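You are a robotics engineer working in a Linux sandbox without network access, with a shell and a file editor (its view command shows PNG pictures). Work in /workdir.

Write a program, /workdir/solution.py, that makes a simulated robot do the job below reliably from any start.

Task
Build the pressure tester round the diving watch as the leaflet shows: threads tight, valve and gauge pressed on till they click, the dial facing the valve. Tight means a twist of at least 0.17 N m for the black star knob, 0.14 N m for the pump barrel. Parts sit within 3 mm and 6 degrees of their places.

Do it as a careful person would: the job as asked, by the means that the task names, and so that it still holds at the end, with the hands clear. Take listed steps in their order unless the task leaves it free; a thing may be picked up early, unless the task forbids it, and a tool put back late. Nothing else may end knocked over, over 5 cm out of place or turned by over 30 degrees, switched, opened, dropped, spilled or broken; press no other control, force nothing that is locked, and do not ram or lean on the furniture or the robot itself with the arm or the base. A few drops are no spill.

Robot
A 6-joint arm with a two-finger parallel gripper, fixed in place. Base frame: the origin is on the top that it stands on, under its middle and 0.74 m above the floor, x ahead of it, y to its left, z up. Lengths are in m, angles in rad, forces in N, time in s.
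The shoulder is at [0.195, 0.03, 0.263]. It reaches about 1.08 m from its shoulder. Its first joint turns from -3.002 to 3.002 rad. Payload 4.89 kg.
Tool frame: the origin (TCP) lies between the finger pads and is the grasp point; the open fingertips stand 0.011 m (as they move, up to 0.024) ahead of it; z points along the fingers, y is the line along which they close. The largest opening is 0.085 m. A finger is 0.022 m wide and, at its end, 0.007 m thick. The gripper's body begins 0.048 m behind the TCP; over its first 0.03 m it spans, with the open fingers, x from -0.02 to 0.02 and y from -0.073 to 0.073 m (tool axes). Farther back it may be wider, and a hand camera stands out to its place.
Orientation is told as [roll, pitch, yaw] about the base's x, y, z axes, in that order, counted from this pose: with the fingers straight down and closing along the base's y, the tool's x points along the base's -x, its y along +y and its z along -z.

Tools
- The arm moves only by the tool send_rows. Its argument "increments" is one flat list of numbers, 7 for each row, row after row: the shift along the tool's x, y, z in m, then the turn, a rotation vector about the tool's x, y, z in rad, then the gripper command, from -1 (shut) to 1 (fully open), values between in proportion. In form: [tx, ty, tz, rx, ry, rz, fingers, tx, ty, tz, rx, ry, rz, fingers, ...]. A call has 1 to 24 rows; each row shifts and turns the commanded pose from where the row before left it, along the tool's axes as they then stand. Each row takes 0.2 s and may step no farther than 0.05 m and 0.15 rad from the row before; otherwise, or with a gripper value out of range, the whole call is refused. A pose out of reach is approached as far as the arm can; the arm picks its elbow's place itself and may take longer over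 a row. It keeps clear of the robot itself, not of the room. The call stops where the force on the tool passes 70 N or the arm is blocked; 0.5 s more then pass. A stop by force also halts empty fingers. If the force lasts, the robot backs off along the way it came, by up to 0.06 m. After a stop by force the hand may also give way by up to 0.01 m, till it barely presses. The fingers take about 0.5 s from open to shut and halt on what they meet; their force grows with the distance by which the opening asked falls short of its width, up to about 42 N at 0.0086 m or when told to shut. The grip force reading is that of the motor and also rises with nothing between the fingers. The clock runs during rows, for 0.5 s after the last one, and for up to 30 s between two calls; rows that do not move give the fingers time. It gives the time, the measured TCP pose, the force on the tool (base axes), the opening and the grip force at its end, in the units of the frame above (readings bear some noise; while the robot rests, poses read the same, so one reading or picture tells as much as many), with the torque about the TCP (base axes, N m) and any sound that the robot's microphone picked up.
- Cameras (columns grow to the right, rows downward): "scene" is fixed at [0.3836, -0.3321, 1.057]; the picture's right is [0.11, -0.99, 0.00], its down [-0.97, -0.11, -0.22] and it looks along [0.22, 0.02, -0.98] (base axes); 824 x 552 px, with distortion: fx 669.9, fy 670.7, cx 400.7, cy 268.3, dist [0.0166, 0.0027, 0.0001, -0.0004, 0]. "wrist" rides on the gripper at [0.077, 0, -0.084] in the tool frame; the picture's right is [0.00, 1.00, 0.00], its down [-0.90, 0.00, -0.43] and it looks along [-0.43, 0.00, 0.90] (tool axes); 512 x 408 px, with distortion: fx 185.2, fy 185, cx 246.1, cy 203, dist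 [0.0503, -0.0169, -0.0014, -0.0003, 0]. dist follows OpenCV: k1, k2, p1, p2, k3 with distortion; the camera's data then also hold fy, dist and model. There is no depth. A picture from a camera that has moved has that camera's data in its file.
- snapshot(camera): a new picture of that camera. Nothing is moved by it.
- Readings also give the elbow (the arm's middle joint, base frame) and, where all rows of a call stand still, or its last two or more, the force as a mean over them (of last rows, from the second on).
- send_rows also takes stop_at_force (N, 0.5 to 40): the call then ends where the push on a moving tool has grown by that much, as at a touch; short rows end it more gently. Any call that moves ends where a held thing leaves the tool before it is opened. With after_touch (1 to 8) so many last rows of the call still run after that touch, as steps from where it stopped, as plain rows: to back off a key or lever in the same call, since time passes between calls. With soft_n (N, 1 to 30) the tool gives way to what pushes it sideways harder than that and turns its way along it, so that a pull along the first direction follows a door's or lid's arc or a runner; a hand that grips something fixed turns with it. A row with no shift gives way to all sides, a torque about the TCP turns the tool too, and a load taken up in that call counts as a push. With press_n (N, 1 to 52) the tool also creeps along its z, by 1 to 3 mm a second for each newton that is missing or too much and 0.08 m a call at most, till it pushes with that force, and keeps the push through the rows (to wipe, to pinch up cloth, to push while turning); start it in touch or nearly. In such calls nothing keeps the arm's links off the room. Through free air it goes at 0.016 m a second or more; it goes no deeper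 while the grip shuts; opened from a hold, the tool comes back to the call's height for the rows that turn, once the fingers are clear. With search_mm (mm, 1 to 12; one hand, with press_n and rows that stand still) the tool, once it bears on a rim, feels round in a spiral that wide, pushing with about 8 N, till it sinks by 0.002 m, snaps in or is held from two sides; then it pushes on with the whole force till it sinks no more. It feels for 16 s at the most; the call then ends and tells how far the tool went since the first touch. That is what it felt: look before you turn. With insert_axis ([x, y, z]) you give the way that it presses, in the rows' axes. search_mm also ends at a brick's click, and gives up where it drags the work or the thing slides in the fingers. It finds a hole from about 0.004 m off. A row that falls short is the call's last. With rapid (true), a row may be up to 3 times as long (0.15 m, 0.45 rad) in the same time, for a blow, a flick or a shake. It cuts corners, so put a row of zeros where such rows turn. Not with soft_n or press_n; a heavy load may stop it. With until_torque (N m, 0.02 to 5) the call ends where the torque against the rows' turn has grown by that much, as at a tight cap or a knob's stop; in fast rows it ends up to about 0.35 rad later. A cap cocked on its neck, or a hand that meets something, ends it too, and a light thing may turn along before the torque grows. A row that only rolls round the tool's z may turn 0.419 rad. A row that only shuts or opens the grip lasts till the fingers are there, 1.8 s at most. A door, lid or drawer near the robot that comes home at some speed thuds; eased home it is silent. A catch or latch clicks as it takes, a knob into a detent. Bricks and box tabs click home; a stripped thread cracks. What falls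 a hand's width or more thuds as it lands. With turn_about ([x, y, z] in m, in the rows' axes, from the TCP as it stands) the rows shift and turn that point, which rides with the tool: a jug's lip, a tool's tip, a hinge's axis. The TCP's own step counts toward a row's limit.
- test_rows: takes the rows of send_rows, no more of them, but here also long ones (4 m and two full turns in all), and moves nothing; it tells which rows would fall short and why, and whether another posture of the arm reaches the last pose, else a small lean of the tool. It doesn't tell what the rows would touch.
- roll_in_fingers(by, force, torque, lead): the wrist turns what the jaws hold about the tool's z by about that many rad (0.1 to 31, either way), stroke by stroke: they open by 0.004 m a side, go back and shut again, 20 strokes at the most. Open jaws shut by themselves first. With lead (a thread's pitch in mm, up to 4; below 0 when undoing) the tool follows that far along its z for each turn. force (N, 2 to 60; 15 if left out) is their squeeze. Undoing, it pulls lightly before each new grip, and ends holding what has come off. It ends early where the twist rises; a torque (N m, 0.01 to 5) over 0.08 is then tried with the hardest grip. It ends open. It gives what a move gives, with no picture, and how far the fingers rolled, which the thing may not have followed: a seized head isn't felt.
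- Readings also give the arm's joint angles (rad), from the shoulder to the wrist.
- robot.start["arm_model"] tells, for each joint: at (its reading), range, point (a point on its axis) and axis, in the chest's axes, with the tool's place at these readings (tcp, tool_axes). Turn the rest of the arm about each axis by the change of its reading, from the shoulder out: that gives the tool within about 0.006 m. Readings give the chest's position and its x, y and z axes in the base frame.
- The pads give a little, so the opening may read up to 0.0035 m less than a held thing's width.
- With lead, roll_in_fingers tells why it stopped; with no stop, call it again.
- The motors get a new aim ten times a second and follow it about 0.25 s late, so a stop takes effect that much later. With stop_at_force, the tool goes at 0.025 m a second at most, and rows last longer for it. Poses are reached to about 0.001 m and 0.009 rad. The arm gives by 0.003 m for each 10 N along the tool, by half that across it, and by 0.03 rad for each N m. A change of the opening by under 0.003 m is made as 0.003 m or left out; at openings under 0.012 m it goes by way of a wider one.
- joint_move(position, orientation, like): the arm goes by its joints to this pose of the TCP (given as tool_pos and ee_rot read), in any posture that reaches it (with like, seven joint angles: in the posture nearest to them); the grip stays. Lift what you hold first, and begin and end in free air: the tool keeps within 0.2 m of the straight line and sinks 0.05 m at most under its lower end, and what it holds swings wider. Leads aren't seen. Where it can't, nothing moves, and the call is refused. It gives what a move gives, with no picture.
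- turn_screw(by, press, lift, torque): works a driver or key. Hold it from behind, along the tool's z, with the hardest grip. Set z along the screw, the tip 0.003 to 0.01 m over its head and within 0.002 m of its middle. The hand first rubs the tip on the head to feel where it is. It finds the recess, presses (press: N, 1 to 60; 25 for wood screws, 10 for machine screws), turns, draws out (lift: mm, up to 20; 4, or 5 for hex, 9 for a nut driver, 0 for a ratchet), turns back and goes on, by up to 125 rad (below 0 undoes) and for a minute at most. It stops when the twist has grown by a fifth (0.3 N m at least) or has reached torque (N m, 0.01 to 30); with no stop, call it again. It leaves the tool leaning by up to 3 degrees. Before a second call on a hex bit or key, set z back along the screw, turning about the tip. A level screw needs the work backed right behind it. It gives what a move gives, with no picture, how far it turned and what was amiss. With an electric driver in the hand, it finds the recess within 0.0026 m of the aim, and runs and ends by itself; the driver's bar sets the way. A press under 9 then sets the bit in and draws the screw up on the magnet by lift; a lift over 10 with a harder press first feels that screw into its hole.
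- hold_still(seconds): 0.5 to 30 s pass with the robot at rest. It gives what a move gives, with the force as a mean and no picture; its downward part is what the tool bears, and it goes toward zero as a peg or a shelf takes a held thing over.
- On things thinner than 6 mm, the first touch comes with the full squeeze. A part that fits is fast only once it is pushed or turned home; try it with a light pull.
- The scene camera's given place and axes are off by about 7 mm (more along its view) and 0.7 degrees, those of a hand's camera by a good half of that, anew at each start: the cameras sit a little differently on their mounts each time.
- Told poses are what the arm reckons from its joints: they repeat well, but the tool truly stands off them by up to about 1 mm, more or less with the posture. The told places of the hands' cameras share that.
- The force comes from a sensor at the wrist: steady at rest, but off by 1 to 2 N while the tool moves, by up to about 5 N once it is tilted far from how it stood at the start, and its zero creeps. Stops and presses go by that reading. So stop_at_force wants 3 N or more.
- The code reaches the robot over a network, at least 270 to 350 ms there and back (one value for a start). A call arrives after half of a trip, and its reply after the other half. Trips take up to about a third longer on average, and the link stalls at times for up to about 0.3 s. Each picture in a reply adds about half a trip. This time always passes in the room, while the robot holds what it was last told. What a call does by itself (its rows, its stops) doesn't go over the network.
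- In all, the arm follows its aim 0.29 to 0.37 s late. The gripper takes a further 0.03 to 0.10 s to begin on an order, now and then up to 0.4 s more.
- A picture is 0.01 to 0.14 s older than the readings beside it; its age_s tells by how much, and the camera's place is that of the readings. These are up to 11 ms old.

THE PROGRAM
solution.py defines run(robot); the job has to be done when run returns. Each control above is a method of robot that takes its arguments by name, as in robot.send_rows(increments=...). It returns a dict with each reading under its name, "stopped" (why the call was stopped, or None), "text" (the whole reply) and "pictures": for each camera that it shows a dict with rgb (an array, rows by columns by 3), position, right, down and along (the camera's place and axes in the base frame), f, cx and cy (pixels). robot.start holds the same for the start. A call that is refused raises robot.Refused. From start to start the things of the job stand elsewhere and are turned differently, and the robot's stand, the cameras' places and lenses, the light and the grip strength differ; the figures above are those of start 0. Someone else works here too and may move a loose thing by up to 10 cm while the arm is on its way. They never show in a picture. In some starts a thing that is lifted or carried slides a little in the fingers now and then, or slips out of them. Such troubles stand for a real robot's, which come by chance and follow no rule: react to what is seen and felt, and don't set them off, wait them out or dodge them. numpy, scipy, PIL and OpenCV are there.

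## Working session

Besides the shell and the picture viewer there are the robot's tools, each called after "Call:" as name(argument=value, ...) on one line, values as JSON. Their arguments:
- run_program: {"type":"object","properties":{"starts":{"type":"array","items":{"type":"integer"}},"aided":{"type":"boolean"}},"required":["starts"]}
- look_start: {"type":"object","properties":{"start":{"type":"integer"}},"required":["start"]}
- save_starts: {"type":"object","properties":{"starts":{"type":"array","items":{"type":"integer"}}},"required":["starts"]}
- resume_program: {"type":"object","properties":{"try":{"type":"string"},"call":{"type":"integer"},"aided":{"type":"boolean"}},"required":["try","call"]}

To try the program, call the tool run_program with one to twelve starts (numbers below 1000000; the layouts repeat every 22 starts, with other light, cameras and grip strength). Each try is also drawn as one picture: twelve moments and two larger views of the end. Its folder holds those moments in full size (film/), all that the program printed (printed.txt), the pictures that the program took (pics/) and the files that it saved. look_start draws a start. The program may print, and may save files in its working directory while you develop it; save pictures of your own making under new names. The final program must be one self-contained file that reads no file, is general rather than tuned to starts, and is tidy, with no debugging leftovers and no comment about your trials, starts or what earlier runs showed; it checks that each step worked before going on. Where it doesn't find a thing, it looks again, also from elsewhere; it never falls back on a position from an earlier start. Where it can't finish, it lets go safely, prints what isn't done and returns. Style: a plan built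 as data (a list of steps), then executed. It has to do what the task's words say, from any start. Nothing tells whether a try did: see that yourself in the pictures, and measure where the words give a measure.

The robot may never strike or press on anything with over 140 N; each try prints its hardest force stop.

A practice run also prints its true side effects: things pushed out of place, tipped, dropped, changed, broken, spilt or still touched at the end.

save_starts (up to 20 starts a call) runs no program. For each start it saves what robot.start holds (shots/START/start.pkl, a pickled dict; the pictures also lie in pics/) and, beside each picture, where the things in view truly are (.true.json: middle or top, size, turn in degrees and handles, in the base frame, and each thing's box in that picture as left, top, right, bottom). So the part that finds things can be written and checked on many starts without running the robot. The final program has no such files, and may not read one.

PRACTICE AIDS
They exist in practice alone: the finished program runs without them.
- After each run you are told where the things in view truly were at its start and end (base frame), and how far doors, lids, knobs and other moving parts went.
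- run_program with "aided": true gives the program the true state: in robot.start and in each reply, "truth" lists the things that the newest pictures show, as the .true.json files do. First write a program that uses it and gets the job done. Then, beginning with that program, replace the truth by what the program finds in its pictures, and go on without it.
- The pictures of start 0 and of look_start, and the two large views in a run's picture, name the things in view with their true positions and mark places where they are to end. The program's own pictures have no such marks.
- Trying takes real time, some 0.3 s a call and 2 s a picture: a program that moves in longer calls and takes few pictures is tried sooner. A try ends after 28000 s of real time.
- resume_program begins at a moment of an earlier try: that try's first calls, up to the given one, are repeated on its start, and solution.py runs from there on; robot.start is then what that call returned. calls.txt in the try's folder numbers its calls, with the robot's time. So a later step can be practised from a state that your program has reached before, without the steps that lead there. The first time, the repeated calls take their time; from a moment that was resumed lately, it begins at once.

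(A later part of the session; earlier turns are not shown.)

```bash
cd /workdir && cat src/55_bench.py
```

```text
# ---------------------------------------------------------------- the bench and what lies on it
# The bench's frame stands at the middle of the leaflet's foot; its y points to the wall.

TABLE = block(MAT, (-2000, 2000), (-2000, 2000), (-50, 0))
LEAFLET_AND_PROP = union([LEAFLET, block(WHITE, (-211, 211), (0, 303), (-60, 0)).at(turn(X, 60 * DEG)),
                          block(WHITE, (-211, 211), (90, 200), (0, 150))])
SURROUNDINGS = union([block(WHITE, (-2000, 2000), (205, 300), (0, 1500)),
                      block(WHITE, (470, 2000), (-10, 205), (0, 270)), block(WHITE, (-2000, -540), (-10, 205), (0, 270)),
                      block(WHITE, (600, 2000), (-570, 0), (0, 120))])
UNSEEN_ROOM = union([tube(WHITE, 3000, 0, 190, bore=200), tube(WHITE, 3000, 0, 265, bore=250)])
UNSEEN_PARTS = tube(WHITE, 3000, 0, ABOVE_ALL / MM)
WORK_AREA = (-0.5, -0.53, 0.002), (0.44, 0.13, 0.115)
BOARD_AREAS = {seal_board: (-0.224, -0.18), pump_board: (0.224, -0.18), knob_board: (0, -0.115), gear_board: (0.464, -0.18)}
PARTS = (ring, stand, watch, cylinder, lip_seal, lid, knob, knob, knob, valve, gauge, barrel, plunger)

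GOOD, SURE = 0.45, 0.55
ON_THE_TABLE = spread_of((5, 5, 0.3), (0.05, 0.05, 2))
AS_RECKONED = spread_of(1, 0.3)
AS_SHIFTED = spread_of((5, 5, 1), (0.3, 0.3, 3))
AS_SEATED = spread_of(0.2, 0.15)


@dataclass(eq=False)
class Thing:
    """A thing on the bench, its pose None while unknown. Once it is built in, seat is its pose on the tester's base."""
    kind: Kind
    pose: np.ndarray = None
    seat: np.ndarray = None
    last_seen: np.ndarray = None
    missed_at: list = field(default_factory=list)
    put_at: list = field(default_factory=list)
    failed_grips: list = field(default_factory=list)

    @property
    def solid(self):
        return self.kind.solid.at(self.pose)

    @property
    def centre(self):
        return centre(self.kind, self.pose)

    def lose(self):
        self.last_seen, self.pose, self.seat = self.centre, None, None


def best_of(results):
    return max(results, key=lambda result: result[0], default=(-1, None))


def solids_of(things):
    return union(thing.solid for thing in things if thing.pose is not None)


class Bench:
    """Where everything is, and the looking that finds it out."""

    def __init__(self, robot, arm):
        self.robot, self.arm = robot, arm
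        picture = robot.start["pictures"]["wrist"]
        self.camera = Camera(max(0, (picture["position"][2] - (arm.pose @ CAMERA_MOUNT)[2, 3]) / picture["along"][2]))
        self.base, self.gears = Thing(base), Solid()
        self.boards = [Thing(kind) for kind in BOARD_AREAS]
        self.parts = [Thing(kind) for kind in PARTS]
        self.frame, self.room = None, Solid()
        self.held = None
        self.surveys = 0

    def solids(self, *without):
        return solids_of(thing for thing in [self.base] + self.boards + self.parts if thing not in without)

    def world(self, *without):
        return TABLE + self.room + self.gears + self.solids(*without)

    def built(self):
        return [thing for thing in self.parts if thing.seat is not None]

    def has_built(self, kind):
        return any(thing.kind is kind for thing in self.built())

    def loose(self):
        return [thing for thing in self.parts if thing.seat is None and thing is not self.held]

    def tester(self):
        return union([BASE] + [thing.kind.solid.at(thing.seat) for thing in self.built()])

    def deck(self):
        """The middle of the chamber's top, as far as that is built."""
        tester = self.tester()
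        wide = ~tester.boxes & (tester.sizes[:, 0] > 0.016) & (tester.poses[:, 2, 2] > 0.9)
        return spot(self.base.pose, Z * tester[wide].bounds()[1][:, 2].max())

    def place_base(self, pose):
        self.base.pose = shift(pose[:3, 3] * (1, 1, 0)) @ turn(Z, heading(pose))
        for thing in self.built():
            thing.pose = self.base.pose @ thing.seat

    def build_in(self, thing, pose):
        thing.pose, thing.seat = pose, inverse(self.base.pose) @ pose

    def is_in_chamber(self, point):
        return norm(point[..., :2] - self.base.pose[:2, 3]) < 0.06

    def looks(self, kind, pose):
        """The sort of thing that a part looks like in a pose."""
        return LOOKS_IN_PLACE.get(kind, kind) if norm((centre(kind, pose) - self.base.pose[:3, 3])[:2]) < 0.015 else kind

    def free_spots(self, thing, near):
        """Poses on bare mat or wood within easy reach, well away from each other, from all things and from the bench's edge."""
        grid = np.stack(np.meshgrid(np.arange(-0.4, 0.4, 0.01), np.arange(-0.45, -0.08, 0.01), [0]), -1).reshape(-1, 3)
        points, world = apply(self.frame, grid), ROBOT_PLATE + self.room + self.gears + self.solids(thing)
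        is_slab = world.boxes & (world.bounds()[1][:, 2] < 0.011)
        off_wood = Solid(world.poses, world.sizes + Z, world.boxes, world.colours)[is_slab].distance(points, 0.12)
        points[:, 2] = 0.008 * (off_wood < 0)
        room = np.minimum(world[~is_slab].distance(points + Z * 0.004, 0.12), 1.5 * np.abs(off_wood))
        costs = (0.1 / np.maximum(room, 1e-3) + 20 * (norm(points - SHOULDER * X) - 0.55) ** 2 + norm(points - near)
                 + 8 * np.maximum(0, -0.3 - grid[:, 1]) + sum(0.5 * (norm(points - used) < 0.05) for used in thing.put_at))
        spots = []
        for _ in range(4):
            spots.append(shift(points[np.argmin(costs)]))
            costs[norm(points - spots[-1][:3, 3]) < 0.08] = np.inf
        return spots

    def set_down(self, thing, pose):
        """A part's pose, with its lowest point drawn toward the ground if it is next to that."""
        points, world = apply(pose, thing.kind.solid.skin(3 * MM)), self.world(thing)
        gap = world[world.boxes].cast(points[points[:, 2].argmin()] + Z * 0.004, -Z[None])[0][0] - 0.004
        return shift(-Z * 0.75 * gap) @ pose if abs(gap) < 0.0035 and thing.kind is not ring else pose

    # ------------------------------------------------------------ taking pictures

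    def snapshot(self):
        picture = self.robot.snapshot(camera="wrist")["pictures"]["wrist"]
        view = View(picture, self.camera, opening=self.arm.opening, held=self.arm.held)
        view.tool = view.told @ inverse(CAMERA_MOUNT)
        self.arm.agree_with(view.tool)
        return view

    def views_of(self, point, radius, subject=None, unseen=Solid()):
        """Yields close views of the space round a point, from ever new sides."""
        arm, world, others = self.arm, self.world() + unseen, self.solids(subject)
        arm.open_wide(world)
        options = itertools.product(round_about(12), np.array([0, 20, -20, 40]) * DEG, (0.05, 0.08, 0.12, 0.17, 0.23))
        yaw, lean, away = np.array(list(options)).T
        poses = shift(point) @ turn(Z, yaw) @ turn(Y, lean) @ DOWN @ shift(np.outer(away + radius, (0.2, 0, -1)) - 0.025 * X)
        joints = joints_for(poses)
        usable = arm_room(joints, world) > 0.012
        usable[usable] = room_for(arm.points(), poses[usable], world, 0.03) > 0.018
        poses, joints, eyes = poses[usable], joints[usable], (poses[usable] @ CAMERA_MOUNT)[:, :3, 3]
        probes = point + 0.7 * radius * np.vstack([Z, X, -X, Y, -Y])
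        depth = others[others.colours != GLASS].cast(eyes[:, None], probes - eyes[:, None])[0]
        costs = 8 * away[usable] + 0.5 * np.abs(lean[usable]) + 2 * np.mean(depth < 1 - radius / norm(eyes - point)[:, None], 1)
        for _ in range(min(len(costs), 12)):
            best = np.argmin(costs + 0.15 * norm((joints - arm.joints) * (3, 3, 3, 1, 1, 0.7)))
            costs[best] = np.inf
            try:
                travel(arm, poses[best], world)
            except NoWay:
                continue
            yield self.snapshot()
            costs += 3 * np.maximum(0, 1 - angle_between(eyes - point, eyes[best] - point) / (50 * DEG))

    def look_at(self, point, count, radius, subject=None, unseen=Solid()):
        return list(itertools.islice(self.views_of(point, radius, subject, unseen), count))

    # ------------------------------------------------------------ the tester, the leaflet and the boards

    def spot_base(self):
        """The base's rough pose, from the fixed camera. If the arm hides it, the arm swings aside."""
        for swing_by in (0, 0.5, -1):
            if swing_by:
                raised = self.arm.pose @ shift(-Z * max(0, 0.36 - self.arm.pose[2, 3]))
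                travel(self.arm, turn(Z, swing_by) @ raised, TABLE + UNSEEN_PARTS)
            view = View(self.robot.snapshot(camera="scene")["pictures"]["scene"], Camera())
            hidden = arm_shape(self.arm.joints)
            volume = Volume([view], np.eye(4), (-0.3, -1.2, 0.002), (1.3, 1, 0.04), base.grain, hidden)
            quality, pose = best_of(refine([view], base, pose, hidden) for pose in guesses(volume, base, 4))
            if quality > GOOD:
                return pose
        raise Trouble("the tester's base was not found")

    def find_base(self, reach):
        """Finds the base within reach of its supposed place, and corrects the hand camera's mount on it."""
        point, height = self.base.centre, self.tester().bounds()[1][:, 2].max() / MM
        unseen = UNSEEN_PARTS + tube(WHITE, reach / MM + 100, 0, height).at(shift(point * (1, 1, 0)))
        views = self.look_at(spot(self.base.pose, Z * 0.06), 5, 0.05, self.base, unseen)
        volume = Volume(views, shift(point * (1, 1, 0)), (-0.3, -0.3, 0.002), (0.3, 0.3, 0.04), base.grain)
        poses = guesses(volume, base, 4) + [self.base.pose]
        quality, pose = best_of(refine(views, base, pose, reaches=(10, 8, 6, 4, 3)) for pose in poses)
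        self.calibrate(views, pose)
        if score(views, self.tester(), self.base.pose) < GOOD:
            raise Trouble("the tester's base was not found")
        return views

    def calibrate(self, views, pose):
        for reaches in ((8, 6, 4, 3), (3, 2, 2)):
            pose = fit(views, self.tester(), pose, reaches, ON_THE_TABLE, camera=self.camera)
        self.place_base(pose)

    def find_leaflet(self, views):
        """Says whether the leaflet is found. It stands behind the base, on the side of the wooden boards, and faces it."""
        middle = self.base.pose[:3, 3]
        volume = Volume(views, shift(middle), (-0.7, -0.7, 0.006), (0.7, 0.7, 0.1), leaflet.grain)
        wood = volume.places(WOOD) - middle
        behind = unit(wood[norm(wood) < 0.3].sum(0))

        def faces_base(poses, _):
            x, y, _ = spot(inverse(poses), middle).T
            return (np.abs(x) < 0.15) & (np.abs(y + 0.26) < 0.13) & (poses[:, :3, 1] @ behind > 0.1)

        poses = [pose @ shift(X * x) for pose in guesses(volume, leaflet, 2, faces_base) for x in (-0.05, 0, 0.05)]
        quality, pose = best_of(refine(views, leaflet, pose, reaches=(12, 8, 5, 3, 2)) for pose in poses)
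        self.leaflet_quality = quality
        if quality > 0.4:
            self.frame, self.room = pose, (LEAFLET_AND_PROP + SURROUNDINGS).at(pose)
        return quality > 0.4

    def find_boards(self, views):
        volume = Volume(views, self.frame, (-0.58, -0.55, 0.008), (0.68, 0.09, 0.008), 0.008)
        for board in self.boards:
            def in_its_area(poses, _):
                local = inverse(self.frame) @ poses
                return (norm(local[:, :2, 3] - BOARD_AREAS[board.kind]) < 0.14) & (local[:, 0, 0] > 0.6)

            poses = guesses(volume, board.kind, 4, in_its_area)
            quality, pose = best_of(refine(views, board.kind, pose, reaches=(8, 5, 3, 2)) for pose in poses)
            board.pose, board.quality = pose, quality
            if board.kind is gear_board:
                self.gears = GEARS.at(self.frame @ shift(BOARD_AREAS[gear_board] + (0,)) if pose is None else pose)

    def get_bearings(self):
        """Finds the base, the leaflet and with it the bench's frame, and then all the rest."""
        self.place_base(self.spot_base())
        self.room = UNSEEN_ROOM.at(self.base.pose)
        views = self.find_base(0.04)
        for _ in range(3):
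            if self.find_leaflet(views):
                return self.survey(views)
            views += self.look_at(spot(self.base.pose, Z * 0.1), 4, 0.15)
        raise Trouble("the leaflet was not found")

    def sight(self, host, view):
        """Renews the tester's place from a picture, and returns the pose in which that shows one of its parts."""
        tester, around = self.tester(), self.solids(self.base, *self.built())
        poses = [fit([view], tester, self.base.pose, reaches, known, around)
                 for reaches, known in (((4, 3, 2, 2), AS_RECKONED), ((10, 7, 5, 3, 2, 2), AS_SHIFTED))]
        quality, pose = best_of((edge_score([view], tester, pose, around) + bonus, pose) for pose, bonus in zip(poses, (0, -0.05)))
        self.sight_quality = quality
        if quality < 0.25:
            raise Moved("the tester is not where it was")
        self.place_base(pose)
        if host is self.base:
            return pose
        others = self.solids(host).at(pose @ inverse(self.base.pose))
        return fit([view], host.kind.solid, pose @ host.seat, (2, 2), AS_SEATED, others)

    # ------------------------------------------------------------ the loose parts

    def survey(self, views=()):
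        """Looks over the whole bench, from other places each time, and finds the boards and the loose parts."""
        views, offset = list(views), 0.04 * np.sin(2 * self.surveys)
        self.surveys += 1
        columns = [[(x + offset, y + offset / 2, 0) for y in (-0.39, -0.22, -0.06)[::(-1) ** number]]
                   for number, x in enumerate(np.linspace(-0.35, 0.33, 5))]
        for point in apply(self.frame, np.concatenate(columns)):
            views += self.look_at(point, 1, 0.09, unseen=UNSEEN_PARTS)
        self.calibrate(views, self.base.pose)
        self.find_leaflet(views)
        self.find_boards(views)
        for thing in self.loose():
            thing.pose = None
        doubts = self.find_parts(views)
        for thing in self.loose():
            for point in doubts.get(thing.kind, [])[:3]:
                if thing.pose is None:
                    closer = self.look_at(point, 2, 0.09, unseen=UNSEEN_PARTS)
                    quality, pose = self.search(closer + best_views(views, point, 2), thing, point, 0.025)
                    thing.pose = pose if quality > GOOD else None
        return views

    def is_vacant(self, kind, pose):
        taken = solids_of([self.base] + self.parts)
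        return np.mean(taken.distance(apply(pose, kind.solid.skin(8 * MM)), 0.005) < 0.001) < 0.3

    def candidates(self, volume, kind, count, taken, wanted, decks=()):
        """Rough poses for a part whose centre lies where it is wanted: the likeliest of all, and of the upright ones."""
        def is_possible(poses, floor):
            centres = centre(kind, poses)
            on_plate = BASE[:1].at(self.base.pose).distance(centres * (1, 1, 0) + Z * 0.01, 0.01) < 0
            on_floor = self.is_in_chamber(centres) if floor in decks else on_plate == (floor == PLATE_TOP)
            return wanted(centres) & on_floor & (taken.distance(centres, 0.01) > 0.001)

        totals, poses = matches(volume, kind, is_possible, decks)
        is_upright = poses[:, 2, 2] > 0.9
        return likeliest(kind, totals, poses, count) + likeliest(kind, totals[is_upright], poses[is_upright], 2)

    def find_parts(self, views):
        """Finds loose parts, the plainest first. Returns the likeliest places of those that stay in doubt."""
        tried, doubts = {kind: [] for kind in PARTS}, {}
        for least, plate in ((0.65, 1), (SURE, 1), (SURE, 1), (0.5, 0)):
            masked = LEAFLET.at(self.frame) + self.gears + solids_of(self.parts) + self.base.solid[1 - plate:]
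            volume, others, results = Volume(views, self.frame, *WORK_AREA, 4 * MM, masked), self.solids(), []
            for kind in dict.fromkeys(thing.kind for thing in self.loose() if thing.pose is None):
                barred = np.array([point for quality, point in tried[kind] if quality < 0.4]).reshape(-1, 3)
                missed = [point for thing in self.parts if thing.kind is kind for point in thing.missed_at]

                def is_new(centres):
                    return np.all(norm((centres[:, None] - barred)[..., :2]) > 0.006, 1)

                sort = kind if plate else kind.tumbled
                for pose in self.candidates(volume, sort, 4 * PARTS.count(kind), masked + self.base.solid, is_new):
                    quality, exact = refine(best_views(views, centre(kind, pose), 4), kind, pose, others)
                    quality -= 0.1 * sum(norm(point - centre(kind, exact)) < 0.02 for point in missed)
                    tried[kind].append((quality, centre(kind, pose)))
                    results.append((quality, kind, exact))
            for quality, kind, pose in sorted(results, key=lambda result: -result[0]):
                thing = next((thing for thing in self.loose() if thing.kind is kind and thing.pose is None), None)
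                if thing and quality > least and self.is_vacant(kind, pose):
                    thing.pose, thing.quality = pose, quality
        for kind, places in tried.items():
            for _, point in sorted(places, key=lambda place: -place[0]):
                known = doubts.setdefault(kind, []) + [thing.centre for thing in self.parts if thing.pose is not None]
                if all(norm((point - other)[:2]) > 0.02 for other in known):
                    doubts[kind].append(point)
        return doubts

    def search(self, views, thing, point, reach, is_tumbled=False):
        """The best score and pose for a part within reach of a point. It may lie on the chamber, or lean on that."""
        kind, others, deck = thing.kind, self.solids(thing), self.deck()
        levels = deck[2] / MM + np.arange(24, -41, -8)
        decks = tuple(levels[levels > PLATE_TOP + 4]) * bool(norm((point - deck)[:2]) < reach + 0.06)
        half, top = reach + kind.solid.centred.extent + 0.015, 2 * kind.solid.centred.extent + max(decks + (25,)) * MM
        volume = Volume(views, shift(point * (1, 1, 0)), (-half, -half, 0.001), (half, half, top), 0.75 * kind.grain)
        poses = self.candidates(volume, kind.tumbled if is_tumbled else kind, 12 if is_tumbled else 6, others,
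                                lambda centres: norm((centres - point)[:, :2]) < reach, decks)
        poses += [thing.pose] * (thing.pose is not None) + [self.base.pose @ shift(Z * 0.03)] * (kind is cylinder and bool(decks))
        return best_of(refine(best_views(views, centre(kind, pose), 4), self.looks(kind, pose), pose, others) for pose in poses)

    def look_round(self, thing):
        """Looks for a part that has fallen or been moved, round the place where it was last seen."""
        point, thing.last_seen = thing.last_seen * (1, 1, 0), None
        views = self.look_at(point + Z * 0.02, 4, 0.1, thing, UNSEEN_PARTS)
        if norm((point - self.deck())[:2]) < 0.12:
            views += self.look_at(self.deck(), 2, 0.06, thing, UNSEEN_PARTS)
            self.calibrate(views, self.base.pose)
        quality, pose = self.search(views, thing, point, 0.13, True)
        thing.quality = quality
        if quality > 0.5 and self.is_vacant(thing.kind, pose):
            thing.pose = pose

    def locate(self, thing):
        """Takes a close look at a loose part, and returns the views. If it is gone, it is looked for near and far."""
        for attempt in range(4):
            if attempt == 2:
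                thing.last_seen = self.deck()
            if thing.pose is None and thing.last_seen is not None:
                self.look_round(thing)
            if thing.pose is None:
                self.survey()
            if thing.pose is not None:
                point, views = thing.centre, []
                for view in self.views_of(point, thing.kind.solid.centred.extent / 2, thing):
                    views.append(view)
                    if len(views) == 3 or len(views) == 1 and self.search(views, thing, point, 0.03)[0] < 0.3:
                        break
                quality, pose = self.search(views, thing, point, 0.03)
                if len(views) == 3 and (quality < SURE or norm(centre(thing.kind, pose) - point) > 0.015):
                    reach = 0.02 + thing.kind.solid.centred.extent
                    quality, pose = best_of([(quality, pose), self.search(views, thing, point, reach, True)])
                thing.quality = quality
                if quality > GOOD:
                    thing.pose = self.set_down(thing, pose)
                    return views
                thing.missed_at.append(point)
                thing.pose, thing.last_seen = None, None if attempt else point
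        raise Trouble(f"the {thing.kind.name} was not found")
```

```bash
cd /workdir && cat src/60_handling.py src/65_screwing.py
```

```text
# ---------------------------------------------------------------- taking, carrying and putting down

AS_GRIPPED = spread_of(0.1, 0.15)
TOUCH = 5
HELD_SQUARE = (knob, valve, barrel)


def sliding(way, sight):
    """What is known of a part's place between the pads, if it may have slid along a way that the camera can tell."""
    slide = np.append(5 * MM * (1 - (unit(way) @ unit(sight)) ** 2) * unit(way), np.zeros(3))
    return np.linalg.inv(np.linalg.inv(spread_of(0.35, (2, 6, 2))) + np.outer(slide, slide))


def open_ways(skin, world):
    """Level shifts by which a part can slide into the open, the best first."""
    walls = world[world.bounds()[1][:, 2] > skin[:, 2].min() + 0.003]
    ways = SPINS[:, None, :3, 0] * np.arange(0, 0.1, 0.01)[:, None]
    room = room_for(skin, shift(ways), walls, ROOMY).reshape(ways.shape[:2])
    is_open = np.logical_and.accumulate(room > np.minimum(room[:, :1], 0) - 2 * MM, 1)
    merit = np.where(is_open & (norm(ways) > 0.015), room - 0.05 * norm(ways), -1)
    return [ways[i, merit[i].argmax()] for i in np.argsort(-merit.max(1)) if merit[i].max() > -1]


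def behind(skin, way, height):
    """Poses in which the shut fingers stand just behind a part, so high over its foot, ready to push it along a way."""
    poses = np.concatenate([SPINS @ turn(Y, lean * DEG) @ DOWN for lean in (0, 20, -20, 40, -40)])
    points = apply(poses, hand_points(0, True))
    lowest = points[..., 2].min(1, keepdims=True)
    is_low = points[..., 2] < lowest + max(np.ptp(skin[:, 2]) - height, 0.003)
    places = skin.mean(0) - (points * is_low[..., None]).sum(1) / is_low.sum(1)[:, None]
    places[:, 2:] = skin[:, 2].min() + height - lowest
    front = np.where(is_low, (points + places[:, None]) @ way, -np.inf).max(1)
    return shift(places + np.outer((skin @ way).min() - front - 0.003, way)) @ poses


class Hand:
    """Handles the parts, and knows how the held one sits in the fingers."""

    def __init__(self, arm, bench):
        self.arm, self.bench = arm, bench
        self.move = self.gripped = self.in_hand = None

    def tool_for(self, pose):
        return pose @ inverse(self.in_hand)

    def fetch(self, thing, views, goals):
        """Takes a part so that it can go to one of the goals. If need be, it is first put down another way up."""
        bench, kind = self.bench, thing.kind
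        grips = [grip for grip in grips_of(kind) if grip.hold is HOLDS[kind][0] and (grip.is_square or kind not in HELD_SQUARE)]

        def finish(part):
            return plan_move(part, bench.base.pose @ goals, world, grips)

        for _ in range(5):
            world = bench.world(thing)
            move = finish(thing)
            if move:
                return self.take(thing, move, views)
            self.move_aside(thing, views, finish)
            views = bench.locate(thing)
        raise Trouble(f"the {kind.name} does not come to lie as it should")

    def move_aside(self, thing, views, finish=None):
        """Takes a part to a free spot. If it offers no grip where it lies, it is pushed out and looked for anew."""
        move = plan_detour(thing, self.bench.free_spots(thing, thing.centre), self.bench.world(thing), finish)
        if not move:
            thing.missed_at.append(thing.centre)
            try:
                self.shove(thing)
            finally:
                thing.lose()
            raise Trouble(f"no grip on the {thing.kind.name} was found")
        self.take(thing, move, views)
        thing.put_at.append(centre(thing.kind, move.goal) * (1, 1, 0))
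        self.put_down(move.goal)

    def shove(self, thing):
        """Pushes a part toward open ground with the side of the shut fingers, from another side each time."""
        arm, world = self.arm, self.bench.world(thing)
        skin = apply(thing.pose, thing.kind.solid.skin(3 * MM))
        for height, way in itertools.product((0.0025, 0.65 * np.ptp(skin[:, 2])), open_ways(skin, world)):
            poses = behind(skin, unit(way), height)
            for failed in thing.failed_grips:
                poses = poses[norm((poses - failed)[:, :2, 3]) > 0.008]
            for share in np.linspace(0, 1, 6):
                poses = poses[room_for(hand_points(0, True), shift(share * way) @ poses, world, 0.003) > 1.5 * MM]
            if np.isfinite(stance_cost(poses, world)).any():
                thing.failed_grips.append(self.poise(poses, 0))
                if arm.line(thing.failed_grips[-1], MM, stop_at_force=3):
                    arm.line(shift(Z * 1.5 * MM) @ arm.pose)
                arm.line(shift(way + 0.008 * unit(way)) @ arm.pose, 0.004, stop_at_force=8)
                arm.line(shift(-0.003 * unit(way)) @ arm.pose)
                return self.back_off()

    def take(self, thing, move, views):
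        """Grips a part and lifts it. Till it is up, the grip counts as one that has failed."""
        arm, bench, kind = self.arm, self.bench, thing.kind
        thing.failed_grips.append(thing.pose @ move.on_part)
        arm.grip(move.opening)
        travel(arm, thing.pose @ move.on_part @ shift(-Z * APPROACH), bench.world())
        view, others, looks = bench.snapshot(), bench.solids(thing), bench.looks(kind, thing.pose)
        self.last_look = score([view], looks.solid, thing.pose, others) + looks.faintness
        if self.last_look < 0.6 * GOOD:
            raise Trouble(f"the {kind.name} has been moved")
        pose = bench.set_down(thing, refine(views + [view], looks, thing.pose, others, (2, 2))[1])
        thing.pose = pose if kind.folds == 1 else shift(centre(kind, pose) - thing.centre) @ thing.pose
        self.reach_for(thing.pose @ move.on_part, move, bench.world(thing))
        arm.grip(move.grip.width - move.grip.hold.squeeze * MM)
        if not -0.006 < arm.opening - move.grip.width < 0.003 or arm.grip_force < 3:
            arm.grip(move.opening)
            self.back_off(-arm.pose[:3, 2])
            raise Trouble(f"the fingers did not shut on the {kind.name} as they should")
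        short = (inverse(arm.pose) @ thing.pose @ move.on_part)[2, 3]
        self.move, self.gripped = move, shift(Z * max(0, short - 1.5 * MM)) @ inverse(move.on_part)
        self.in_hand, start = self.gripped, arm.pose
        bench.held, thing.pose = thing, None
        arm.carry(kind.solid, self.gripped)
        if arm.line(shift(Z * 0.012) @ start, 0.004, stop_at_force=8):
            arm.line(start)
            self.let_go()
            raise Trouble(f"the {kind.name} is stuck")
        arm.line(shift(Z * 0.05) @ start, 0.01)
        thing.failed_grips.pop()
        arm.tare()
        self.look(np.cross(arm.pose[:3, 1], Z))

    def reach_for(self, grasp, move, world):
        """Brings the open fingers round a part. Where they end next to the ground, they feel for it."""
        arm = self.arm
        arm.line(grasp @ shift(-Z * 0.02))
        arm.settle(grasp @ shift(-Z * 0.02))
        if arm.line(grasp @ shift(-Z * 0.003), stop_at_force=TOUCH):
            arm.line(grasp @ shift(-Z * APPROACH))
            raise Trouble("the fingers met something on their way to a part")
        advance = fingertip(move.grip.width) - fingertip(move.opening)
        is_low = room_for(hand_points(move.grip.width, True), shift(-Z * 0.0015) @ grasp, world, 0.003)[0] < 0
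        if arm.line(grasp @ shift(Z * is_low * (advance + 0.003)), MM, stop_at_force=3):
            arm.line(arm.pose @ shift(-Z * (advance + 0.0005)))
        elif is_low:
            arm.line(grasp)

    def look(self, way=Z):
        """A picture, from which the held part's place in the fingers is renewed. If it slides, that is along the way."""
        solid, hold = self.bench.held.kind.solid, self.move.grip.hold
        self.arm.carry()
        view = self.bench.snapshot()
        pinch = shift(spot(inverse(self.move.grip.pose), np.add(hold.start, hold.end) * MM / 2))
        held, start = solid.at(inverse(pinch) @ self.gripped), view.tool @ pinch
        slid = sliding(way @ start[:3, :3] * (1, 0, 1), spot(inverse(start), view.eye))
        poses = [fit([view], held, start, (2, 2), AS_GRIPPED), fit([view], held, start, (6, 4, 3, 2, 2), slid)]
        self.quality = scores = [score([view], held, pose) for pose in poses]
        has_slid = scores[1] > max(scores[0] + 0.05, 0.3)
        self.in_hand = inverse(view.tool) @ poses[int(has_slid)] @ inverse(pinch) @ self.gripped
        if has_slid:
            self.gripped = self.in_hand
        self.arm.carry(solid, self.in_hand)
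        view.held = self.arm.held
        return view

    def put_down(self, goal):
        arm = self.arm
        travel(arm, shift(Z * 0.03) @ self.tool_for(goal), self.bench.world())
        self.look()
        tool = within_reach(self.tool_for(goal), self.bench.world())
        arm.line(shift(Z * 0.004) @ tool)
        arm.settle(shift(Z * 0.004) @ tool)
        arm.tare()
        arm.line(shift(-Z * 0.005) @ tool, MM, stop_at_force=3)
        self.let_go(-arm.pose[:3, 2])

    def put_aside(self):
        """Puts the held part down on the mat, the way up that it is held."""
        bench, arm, thing = self.bench, self.arm, self.bench.held
        self.back_off()
        rest = resting(thing.kind, (arm.pose @ self.in_hand)[2, :3])
        goals = np.concatenate([spot @ turn(Z, round_about(24)) @ rest for spot in bench.free_spots(thing, arm.pose[:3, 3])])
        self.put_down(goals[np.argmin(stance_cost(self.tool_for(goals), bench.world()))])

    def bring(self, host, seat, entry):
        """Carries the part to just above where it meets a host, and returns the tool's pose for its seat there."""
        arm, bench = self.arm, self.bench
        heights = np.arange(entry + 0.01, 0.25, 0.01)
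        above = shift(np.outer(heights, Z)) @ self.tool_for(host.pose @ seat)
        tight = room_for(arm.points(), above, bench.world(), ROOMY) < ROOMY
        if norm((arm.pose - above[0])[:2, 3]) > 0.005 or norm(to_step(inverse(arm.pose) @ above[0])[3:]) > 5 * DEG:
            travel(arm, above[np.flatnonzero(tight).max(initial=-1) + 1], bench.world())
        for height in (entry + 0.004, entry + 0.002):
            pose = bench.sight(host, self.look()) @ seat
            tool = within_reach(self.tool_for(pose), bench.world())
            arm.line(shift(Z * (arm.pose[2, 3] - tool[2, 3])) @ tool)
            if arm.line(shift(Z * height) @ tool, stop_at_force=2 * TOUCH):
                raise Trouble(f"the {bench.held.kind.name} met something on its way down")
        arm.settle(shift(Z * height) @ tool)
        arm.tare()
        return tool

    def forget(self):
        """Counts the held part as let go where it is now, and returns it."""
        thing, self.bench.held = self.bench.held, None
        thing.pose = self.arm.pose @ self.in_hand
        self.arm.carry()
        return thing

    def let_go(self, way_out=Z):
        arm = self.arm
        if norm(arm.load) > 3:
            arm.line(arm.pose)
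        self.forget()
        arm.grip(self.move.release, arm.steps_to(shift(way_out * 0.008) @ arm.pose, 0.004))
        self.back_off(way_out)

    def back_off(self, way_out=Z):
        """Draws the hand out into free air. Fingers that pinch something which they are not to carry open first."""
        arm = self.arm
        if not self.bench.held and arm.opening > arm.asked + 0.002:
            arm.grip(arm.opening + 0.007)
        arm.withdraw(way_out, arm.points(), self.bench.world(), ROOMY)

    def poise(self, poses, opening, *without):
        """Brings the empty hand straight down to just above the roomiest of some poses, and returns that one."""
        arm, world = self.arm, self.bench.world()
        gaps = room_for(hand_points(opening, True), shift(Z * 0.004) @ poses, self.bench.world(*without), 0.006)
        costs = stance_cost(poses, world) + 2 * MM / np.maximum(gaps, 1e-5)
        if costs.min(initial=np.inf) > 20:
            raise NoWay("no room for the hand")
        pose = poses[np.argmin(costs)]
        arm.grip(opening)
        ways = shift(np.outer(np.arange(0.02, 0.16, 0.01), Z)) @ pose
        travel(arm, ways[np.argmax(room_for(hand_points(opening), ways, world, ROOMY))], world)
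        arm.line(shift(Z * 0.02) @ pose)
        arm.settle(shift(Z * 0.02) @ pose)
        arm.tare()
        return pose
# ---------------------------------------------------------------- screwing

PLAY = 0.007
SPINS = turn(Z, round_about(24))
SNUG = 0.1


@dataclass
class Thread:
    """A thread's pitch, and the turns per row with which its seat is approached and then tried."""
    pitch: float
    pace: float
    nudge: float


THREADS = {knob: Thread(1 * MM, 0.12, 0.08), barrel: Thread(1.5 * MM, 0.04, 0.03)}


def screw_grip(kind):
    """The tool's pose on a part that it screws: along its axis, with the pads all over the hold."""
    hold = HOLDS[kind][0]
    return shift(Z * (hold.start[2] + 1) * MM) @ DOWN @ shift(-Z * fingertip(hold.width * MM))


class Screwing:
    """Turns a part on its thread, stroke by stroke. The hand stands round the part, along its axis."""

    def __init__(self, hand, thing, seat):
        self.arm, self.bench, self.hand, self.thing, self.seat = hand.arm, hand.bench, hand, thing, seat
        self.width, self.thread = HOLDS[thing.kind][0].width * MM, THREADS[thing.kind]
        self.lead = self.thread.pitch / (2 * np.pi)
        self.rest_twist = self.arm.twist

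    @property
    def height(self):
        """How far the part is over its seat, as reckoned from the turns."""
        return (self.thing.seat - self.seat)[2, 3]

    def sweep(self):
        """How far the wrist may roll back and forth from here."""
        arm, world, angles = self.arm, self.bench.world(self.thing), np.arange(-60, 61) * 0.1
        poses = self.squared() @ turn(Z, angles)
        free = (np.abs(arm.joints[5] + angles) < 2.95) & (arm_room(joints_for(poses), world) > 0.008)
        free[free] = room_for(hand_points(self.width + PLAY, True), poses[free], world, 0.005) > 0.0015
        free[60] = True
        return angles[np.flatnonzero(~free[:60]).max(initial=-1) + 1], angles[59 + np.append(np.flatnonzero(~free[60:]), 61)[0]]

    def squared(self):
        """The pose next to the tool's own that lies on the part's axis."""
        pose = self.thing.pose @ screw_grip(self.thing.kind)
        return pose @ turn(Z, heading(inverse(pose) @ self.arm.pose))

    def run(self, steps, **options):
        """Runs rows that turn the part, and says whether the twist stopped them."""
        before = self.arm.joints[5]
        stopped = self.arm.send(steps, **options)
        sunk = np.clip((self.arm.joints[5] - before) * self.lead, 0, max(self.height, 0))
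        self.bench.build_in(self.thing, shift(-Z * sunk) @ self.thing.pose)
        return stopped

    def start(self):
        """The first stroke, with the grip in which the part came, and about its axis whatever the tool's."""
        axis = inverse(self.arm.pose) @ self.thing.pose
        step = to_step(axis @ turn(Z, -0.14) @ inverse(axis))
        self.run(np.tile(step, (max(1, int(self.sweep()[1] / 0.14)), 1)), until_torque=1.5 * SNUG)

    def come_round(self):
        """Brings the open fingers down round the part."""
        self.hand.poise(self.thing.pose @ SPINS @ screw_grip(self.thing.kind), self.width + PLAY, self.thing)
        self.bench.sight(self.bench.base, self.bench.snapshot())
        if self.arm.line(self.squared(), stop_at_force=TOUCH):
            raise Trouble(f"the fingers met something on their way to the {self.thing.kind.name}")

    def take_grip(self, wanted):
        """Rolls back with open fingers and shuts them. Returns the angle by which the wrist may then turn."""
        arm = self.arm
        arm.grip(self.width + PLAY, arm.steps_to(self.squared(), SLOW))
        back, forth = self.sweep()
        angle = min(wanted, forth - back)
        arm.send(rolls(min(0, forth - angle), 0.4))
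        arm.settle(self.squared(), 1.2 * MM)
        self.rest_twist = arm.twist
        arm.grip(self.width - 0.009, [(0, 0, 0.0006, 0, 0, 0)])
        if abs(arm.opening - self.width) > 0.004:
            self.thing.seat = None
            raise Trouble(f"the {self.thing.kind.name} is not on its thread")
        return angle

    def run_down(self, short):
        """Screws the part down till it is that much short of its seat, or till it bears."""
        stops = 0
        for _ in range(30):
            if self.height < short + self.lead or stops == 2:
                return
            stops += self.run(rolls(self.take_grip((self.height - short) / self.lead), 0.4), until_torque=SNUG)
        raise Trouble(f"the {self.thing.kind.name} does not go down its thread")

    def tighten(self, torque):
        """Turns the part on, by nudges once it bears, till the twist at rest has twice reached the torque."""
        pace, nudge, twists = self.thread.pace, self.thread.nudge, []
        for _ in range(12):
            room = self.take_grip(5)
            while room > nudge:
                is_free = len(twists) > 1 and max(twists[-5:]) < SNUG / 2
                angle = min(room, 23 * pace) if is_free else nudge
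                if self.run(rolls(angle, pace), **({"until_torque": SNUG} if is_free else {})):
                    twists.append(SNUG)
                else:
                    twists.append(self.arm.twist - self.rest_twist)
                room -= angle
                if np.sum(np.array(twists) >= torque) >= 2 or twists[-1] > 1.6 * torque:
                    return
        raise Trouble(f"the {self.thing.kind.name} does not get tight")

    def leave(self):
        """Opens the fingers, notes where the turning has left the tester, and draws the hand away."""
        self.arm.grip(self.width + PLAY)
        self.bench.sight(self.bench.base, self.bench.snapshot())
        self.hand.back_off()


def rolls(angle, pace):
    count = max(1, int(np.ceil(abs(angle) / pace - 1e-6)))
    return np.tile([0, 0, 0, 0, 0, angle / count], (count, 1))
```

```bash
cd /workdir && cat src/70_job.py
```

```text
# ---------------------------------------------------------------- the job

ATTEMPTS = 8
HIDDEN_BY = {stand: watch, watch: lip_seal, cylinder: lip_seal}


@dataclass(eq=False)
class Step:
    """One step of the leaflet. Its place is the part's seat on its host; the other lengths are heights over that seat."""
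    text: str
    action: str
    kind: Kind
    host: Kind
    place: tuple
    entry: float = 0
    stops_at: float = 0
    effort: float = 0
    slack: float = 3
    lean: float = 6

    @property
    def seat(self):
        return shift(np.array(self.place) * MM)


class Job:
    """Carries out steps. Each of them checks its result, and raises Trouble if that is not as it should be."""

    def __init__(self, robot, plan):
        self.arm = Arm(robot)
        self.bench = Bench(robot, self.arm)
        self.hand = Hand(self.arm, self.bench)
        self.done, self.left, self.failures, self.trouble = [], list(plan), Counter(), None
        self.placed, self.clicks_before = {}, {}
        self.spin = self.tool_at_seat = None

    @property
    def attempt(self):
        return self.failures[self.left[0]]

    def try_next_step(self):
        try:
            if self.trouble:
                self.recover()
            getattr(self, self.left[0].action)(self.left[0])
            self.done.append(self.left.pop(0))
            self.trouble = None
        except Trouble as trouble:
            print(f"{self.left[0].text}: {trouble}")
            self.trouble = trouble
            self.failures[self.left[0]] += 1
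            if isinstance(trouble, Lost) and self.bench.held:
                self.hand.forget().lose()

    def recover(self):
        """Gets back to a state from which the step can begin anew."""
        hand, bench, step = self.hand, self.bench, self.left[0]
        hand.back_off()
        if isinstance(self.trouble, Moved):
            bench.find_base(0.1)
        elif bench.held and (self.attempt % 2 == 0 or self.spin is None):
            hand.put_aside()
        if step.kind in (watch, cylinder, lip_seal, lid) and not bench.held and not bench.has_built(lid):
            if self.part_for(step).pose is None:
                bench.locate(self.part_for(step))
            self.take_back()

    def take_back(self):
        """Goes back to the first step whose part has been upset since, of those that can be seen."""
        for step in self.done[::-1]:
            if step.action == "set_on" and not self.bench.has_built(HIDDEN_BY.get(step.kind)) and not self.still_sits(step):
                print(f"{step.text}: to be done again")
                while step in self.done:
                    self.left.insert(0, self.done.pop())
                    self.part_for(self.left[0]).seat = None
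                self.part_for(step).lose()
                self.failures[step] += 1

    def host_of(self, step):
        return self.bench.base if step.host is base else next(thing for thing in self.bench.built() if thing.kind is step.host)

    def seat_on_base(self, step):
        return step.seat if step.host is base else self.host_of(step).seat @ step.seat

    def part_for(self, step):
        """The part that the step has begun with, or else the nearest one of its kind."""
        key = (step.kind, step.place)
        if key not in self.placed:
            spare = [thing for thing in self.bench.parts if thing.kind is step.kind and thing not in self.placed.values()]
            self.placed[key] = min(spare, key=lambda thing: 9 if thing.pose is None else norm(thing.centre - self.bench.base.centre))
        return self.placed[key]

    # ------------------------------------------------------------ putting a part in

    def clear_chamber(self, but):
        """Takes away loose parts that have come to lie on the chamber, the topmost first."""
        bench = self.bench
        for thing in bench.loose()[::-1]:
            place = thing.last_seen if thing.pose is None else thing.centre
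            if thing is not but and place is not None and bench.is_in_chamber(place):
                views = bench.locate(thing)
                if bench.is_in_chamber(thing.centre):
                    self.hand.move_aside(thing, views)

    def insert(self, step):
        """Fetches the part and lowers it onto its seat till it stops. Says False if it lies there already."""
        arm, hand, thing, host = self.arm, self.hand, self.part_for(step), self.host_of(step)
        if thing is not self.bench.held:
            thing.seat = self.spin = None
            self.clear_chamber(but=thing)
            views = self.bench.locate(thing)
            if self.attempt % 2 and self.sits(step, step.stops_at):
                return False
            goal = self.seat_on_base(step) @ shift(Z * step.stops_at * MM)
            hand.fetch(thing, views, goal @ (SPINS[:1] if step.kind.folds == 1 else SPINS))
            self.spin = turn(Z, heading(inverse(host.pose) @ hand.move.goal)) if step.kind.folds != 1 else np.eye(4)
        self.tool_at_seat = hand.bring(host, step.seat @ self.spin, step.entry * MM)
        arm.line(shift(-Z * 0.003) @ self.tool_at_seat, MM if step.entry < 30 else 0.002, stop_at_force=TOUCH)
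        on_the_rim = max(step.stops_at + 2, step.entry - 2.5) * MM
        if step.kind is not ring and self.height > on_the_rim:
            arm.wait(3, press_n=10, search_mm=3, insert_axis=(-arm.pose[2, :3]).tolist())
            arm.line(arm.pose)
            self.lower(TOUCH)
            if self.height > on_the_rim:
                raise Trouble(f"the {step.kind.name} does not go in")
        return True

    @property
    def height(self):
        """How far the held part is over its seat."""
        return (self.arm.pose - self.tool_at_seat)[2, 3]

    def lower(self, force):
        """Lowers the held part toward its seat till it bears with a force. What gives way is passed."""
        for _ in range(8):
            height = self.height
            goal = shift(-Z * (height + 0.002 + GIVE[2] * force)) @ self.arm.pose
            if not self.arm.line(goal, 0.002 if height > 0.01 else MM, stop_at_force=force) or self.height > height - MM:
                return

    def press_from_above(self, thing, poses, opening, force):
        arm = self.arm
        pose = self.hand.poise(poses @ shift(-Z * fingertip(opening)), opening, thing)
        arm.line(shift(Z * 0.004) @ pose, stop_at_force=TOUCH)
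        arm.line(shift(-Z * 0.012) @ pose, MM, stop_at_force=TOUCH)
        for _ in range(6):
            if arm.load[2] < 0.9 * force:
                arm.push(force)
        self.hand.back_off()

    def press_on_top(self, thing, force):
        top = spot(thing.pose, Z * thing.kind.solid.bounds()[1][:, 2].max())
        self.press_from_above(thing, shift(top) @ SPINS @ DOWN, 0, force)

    # ------------------------------------------------------------ checking how it sits

    def inspect(self, step):
        """Renews the pose of a part that has been let go at its seat."""
        bench, thing = self.bench, self.part_for(step)
        kind, seat = LOOKS_IN_PLACE.get(step.kind, step.kind), self.seat_on_base(step)
        more_views = bench.views_of(centre(kind, bench.base.pose @ seat), 0.03, thing)
        for _ in range(2):
            views = list(itertools.islice(more_views, 3))
            bench.calibrate(views, bench.base.pose)
            poses = (bench.base.pose @ seat, thing.pose, shift(Z * 0.003) @ bench.base.pose @ seat)
            quality, pose = best_of(refine(views, kind, pose, bench.solids(thing)) for pose in poses)
            self.quality = quality
            if quality > 0.28:
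                thing.pose = pose
                return
        raise Astray(f"the {step.kind.name} is not at its seat")

    def offset(self, step):
        """How far the part is aside, above and askew of its seat."""
        kind = step.kind
        local = inverse(self.bench.base.pose @ self.seat_on_base(step)) @ self.part_for(step).pose
        away = centre(kind, local) - kind.solid.middle
        return norm(away[:2]), away[2], norm(to_step(local)[3:]) if kind.folds == 1 else angle_between(local[:3, 2], Z)

    def sits(self, step, higher=0, more_lean=0):
        """Whether the part is on its seat, or else over it by so many mm at the most, and then maybe more askew."""
        aside, above, askew = self.offset(step)
        lean = 14 if higher else step.lean + more_lean
        return aside < 0.003 and -step.slack < above / MM < step.slack + higher and askew < lean * DEG

    def still_sits(self, step):
        """Whether a part that was built in has stayed there. Seen through the cylinder, its lean is less sure."""
        try:
            self.inspect(step)
        except Astray:
            return False
        return self.sits(step, more_lean=4)

    def accept(self, step):
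        """Counts the part as built in, if it sits on its seat."""
        thing = self.part_for(step)
        if not self.sits(step):
            raise Trouble(f"the {step.kind.name} does not sit right")
        self.bench.build_in(thing, self.bench.base.pose @ step.seat if step.kind in (ring, cylinder) else thing.pose)

    # ------------------------------------------------------------ the actions

    def get_bearings(self, _):
        self.bench.get_bearings()

    def check(self, step):
        self.inspect(step)
        self.accept(step)

    def check_again(self, step):
        if not self.still_sits(step):
            raise Astray(f"the {step.kind.name} has been upset")

    def lay_ring(self, step):
        """Lets the ring go just over the boss, and presses it down round that where it hangs."""
        thing = self.part_for(step)
        if self.insert(step):
            self.hand.let_go()
        self.inspect(step)
        for _ in range(3):
            _, above, askew = self.offset(step)
            if self.sits(step, step.stops_at) and (above > 0.0015 or askew > 5 * DEG):
                poses = self.bench.base.pose @ step.seat @ turn(Z, round_about(6) + 30 * DEG) @ shift(Z * 0.01) @ DOWN
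                slopes = np.abs(poses[:, :3, 1] @ thing.pose[:3, 2])
                self.press_from_above(thing, poses[slopes > 0.95 * slopes.max()], 0.053, 14)
                self.inspect(step)
        self.accept(step)

    def set_on(self, step):
        if self.insert(step):
            if step.effort:
                self.lower(step.effort)
            if self.height > (step.stops_at + 4) * MM:
                raise Trouble(f"the {step.kind.name} does not go home")
            self.hand.let_go()
        self.inspect(step)
        if step.stops_at and self.sits(step, step.stops_at) and not self.sits(step):
            self.press_on_top(self.part_for(step), step.effort)
            self.inspect(step)
        self.accept(step)

    def press_on(self, step):
        """Pushes the part on, harder and harder, till it clicks: first as it is held, then with the fingertips."""
        arm, thing = self.arm, self.part_for(step)
        clicks = self.clicks_before.setdefault(thing, arm.clicks)
        if arm.clicks == clicks and self.insert(step):
            for force in range(12, step.effort + 1, 8):
                if arm.clicks == clicks and self.height > -0.002:
                    arm.push(force)
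            self.hand.look()
            above = self.on_nipple = (arm.pose @ self.hand.in_hand - self.bench.base.pose @ self.seat_on_base(step))[2, 3]
            if arm.clicks == clicks and above > (step.entry - 2.5) * MM:
                raise Trouble(f"the {step.kind.name} does not go onto its nipple")
            self.hand.let_go()
        self.inspect(step)
        for force in (40, 52):
            is_askew = thing.pose[2, 2] < np.cos(2.5 * DEG)
            if self.sits(step, step.entry) and (arm.clicks == clicks or is_askew or not self.sits(step)):
                self.press_on_top(thing, force)
                self.inspect(step)
        if arm.clicks == clicks:
            raise Trouble(f"the {step.kind.name} does not click")
        self.accept(step)

    def screw_on(self, step):
        """Sets the part on its thread and runs it down till it is nearly home."""
        bench, thing = self.bench, self.part_for(step)
        screwing = Screwing(self.hand, thing, step.seat)
        if thing.seat is None and self.insert(step):
            pose = bench.base.pose @ step.seat @ shift(Z * step.stops_at * MM) @ self.spin
            bench.build_in(self.hand.forget(), pose)
            screwing.start()
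        else:
            bench.build_in(thing, bench.base.pose @ step.seat @ shift(Z * max(0, self.offset(step)[1])))
            screwing.come_round()
        screwing.run_down(0.0012)
        screwing.leave()

    def tighten(self, step):
        thing = self.part_for(step)
        if thing.seat is None:
            self.screw_on(step)
        screwing = Screwing(self.hand, thing, step.seat)
        screwing.come_round()
        screwing.tighten(step.effort)
        screwing.leave()

    def stand_clear(self):
        """Puts down what is still held, and lifts the hand away."""
        if self.bench.held:
            self.hand.put_aside()
        self.hand.back_off()
        self.arm.open_wide(self.bench.world())
        self.arm.withdraw(Z, self.arm.points(), self.bench.world(), 0.08)


def knob_step(text, action, number, torque=0):
    angle = ROD_ANGLES[number - 1]
    return Step(text.format(number), action, knob, base, (ROD_CIRCLE * np.cos(angle), ROD_CIRCLE * np.sin(angle), 121),
                entry=12, stops_at=5.8, effort=torque)


def barrel_step(text, action, torque=0):
    return Step(text, action, barrel, base, (STUD_X, 0, 25.4), entry=8, stops_at=4.2, effort=torque)


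PLAN = [
    Step("find the tester and its parts", "get_bearings", base, base, (0, 0, 0)),
    Step("lay the black ring round the boss", "lay_ring", ring, base, (0, 0, PLATE_TOP), entry=16, stops_at=14, slack=2.5, lean=8),
    Step("set the stand into the boss", "set_on", stand, base, (0, 0, 24.5), entry=9, effort=8),
    Step("lay the watch on the stand", "set_on", watch, base, (0, 0, 60.3), entry=3),
    Step("set the cylinder on the black ring", "set_on", cylinder, base, (0, 0, 27), entry=6, effort=12),
    Step("check that the watch still lies on the stand", "check_again", watch, base, (0, 0, 60.3)),
    Step("set the lip seal into the cylinder", "set_on", lip_seal, base, (0, 0, 101.2), entry=6, slack=4.5),
    Step("lower the lid over the rods", "set_on", lid, base, (0, 0, 113), entry=20, effort=12, slack=4),
    *[knob_step("run knob {} down its rod", "screw_on", number) for number in (1, 2, 3)],
    *[knob_step("turn knob {} till it bears", "tighten", number, SNUG) for number in (3, 2)],
    *[knob_step("tighten knob {}", "tighten", number, 0.23) for number in (1, 3, 2, 1)],
    *[knob_step("check that knob {} is down", "check", number) for number in (1, 2, 3)],
    Step("check that the lid is level", "check", lid, base, (0, 0, 113)),
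    Step("press the valve on", "press_on", valve, lid, (0, VALVE_Y, 12), entry=7.5, stops_at=7, effort=28),
    Step("press the gauge on, its dial facing the valve", "press_on", gauge, lid, (0, 0, 25), entry=9, stops_at=3, effort=44),
    barrel_step("screw the pump barrel onto its stud", "screw_on"),
    barrel_step("tighten the pump barrel", "tighten", 0.2),
    barrel_step("check that the pump barrel is down", "check"),
    Step("slide the plunger into the barrel", "set_on", plunger, barrel, (0, 0, 21.3), entry=70.7, stops_at=7, effort=15),
]


def run(robot):
    job = Job(robot, PLAN)
    while job.left and job.attempt < ATTEMPTS:
        job.try_next_step()
    if job.left:
        print("Not done:", "; ".join(step.text for step in job.left))
    try:
        job.stand_clear()
    except Trouble as trouble:
        print("The hand could not be lifted clear:", trouble)
```

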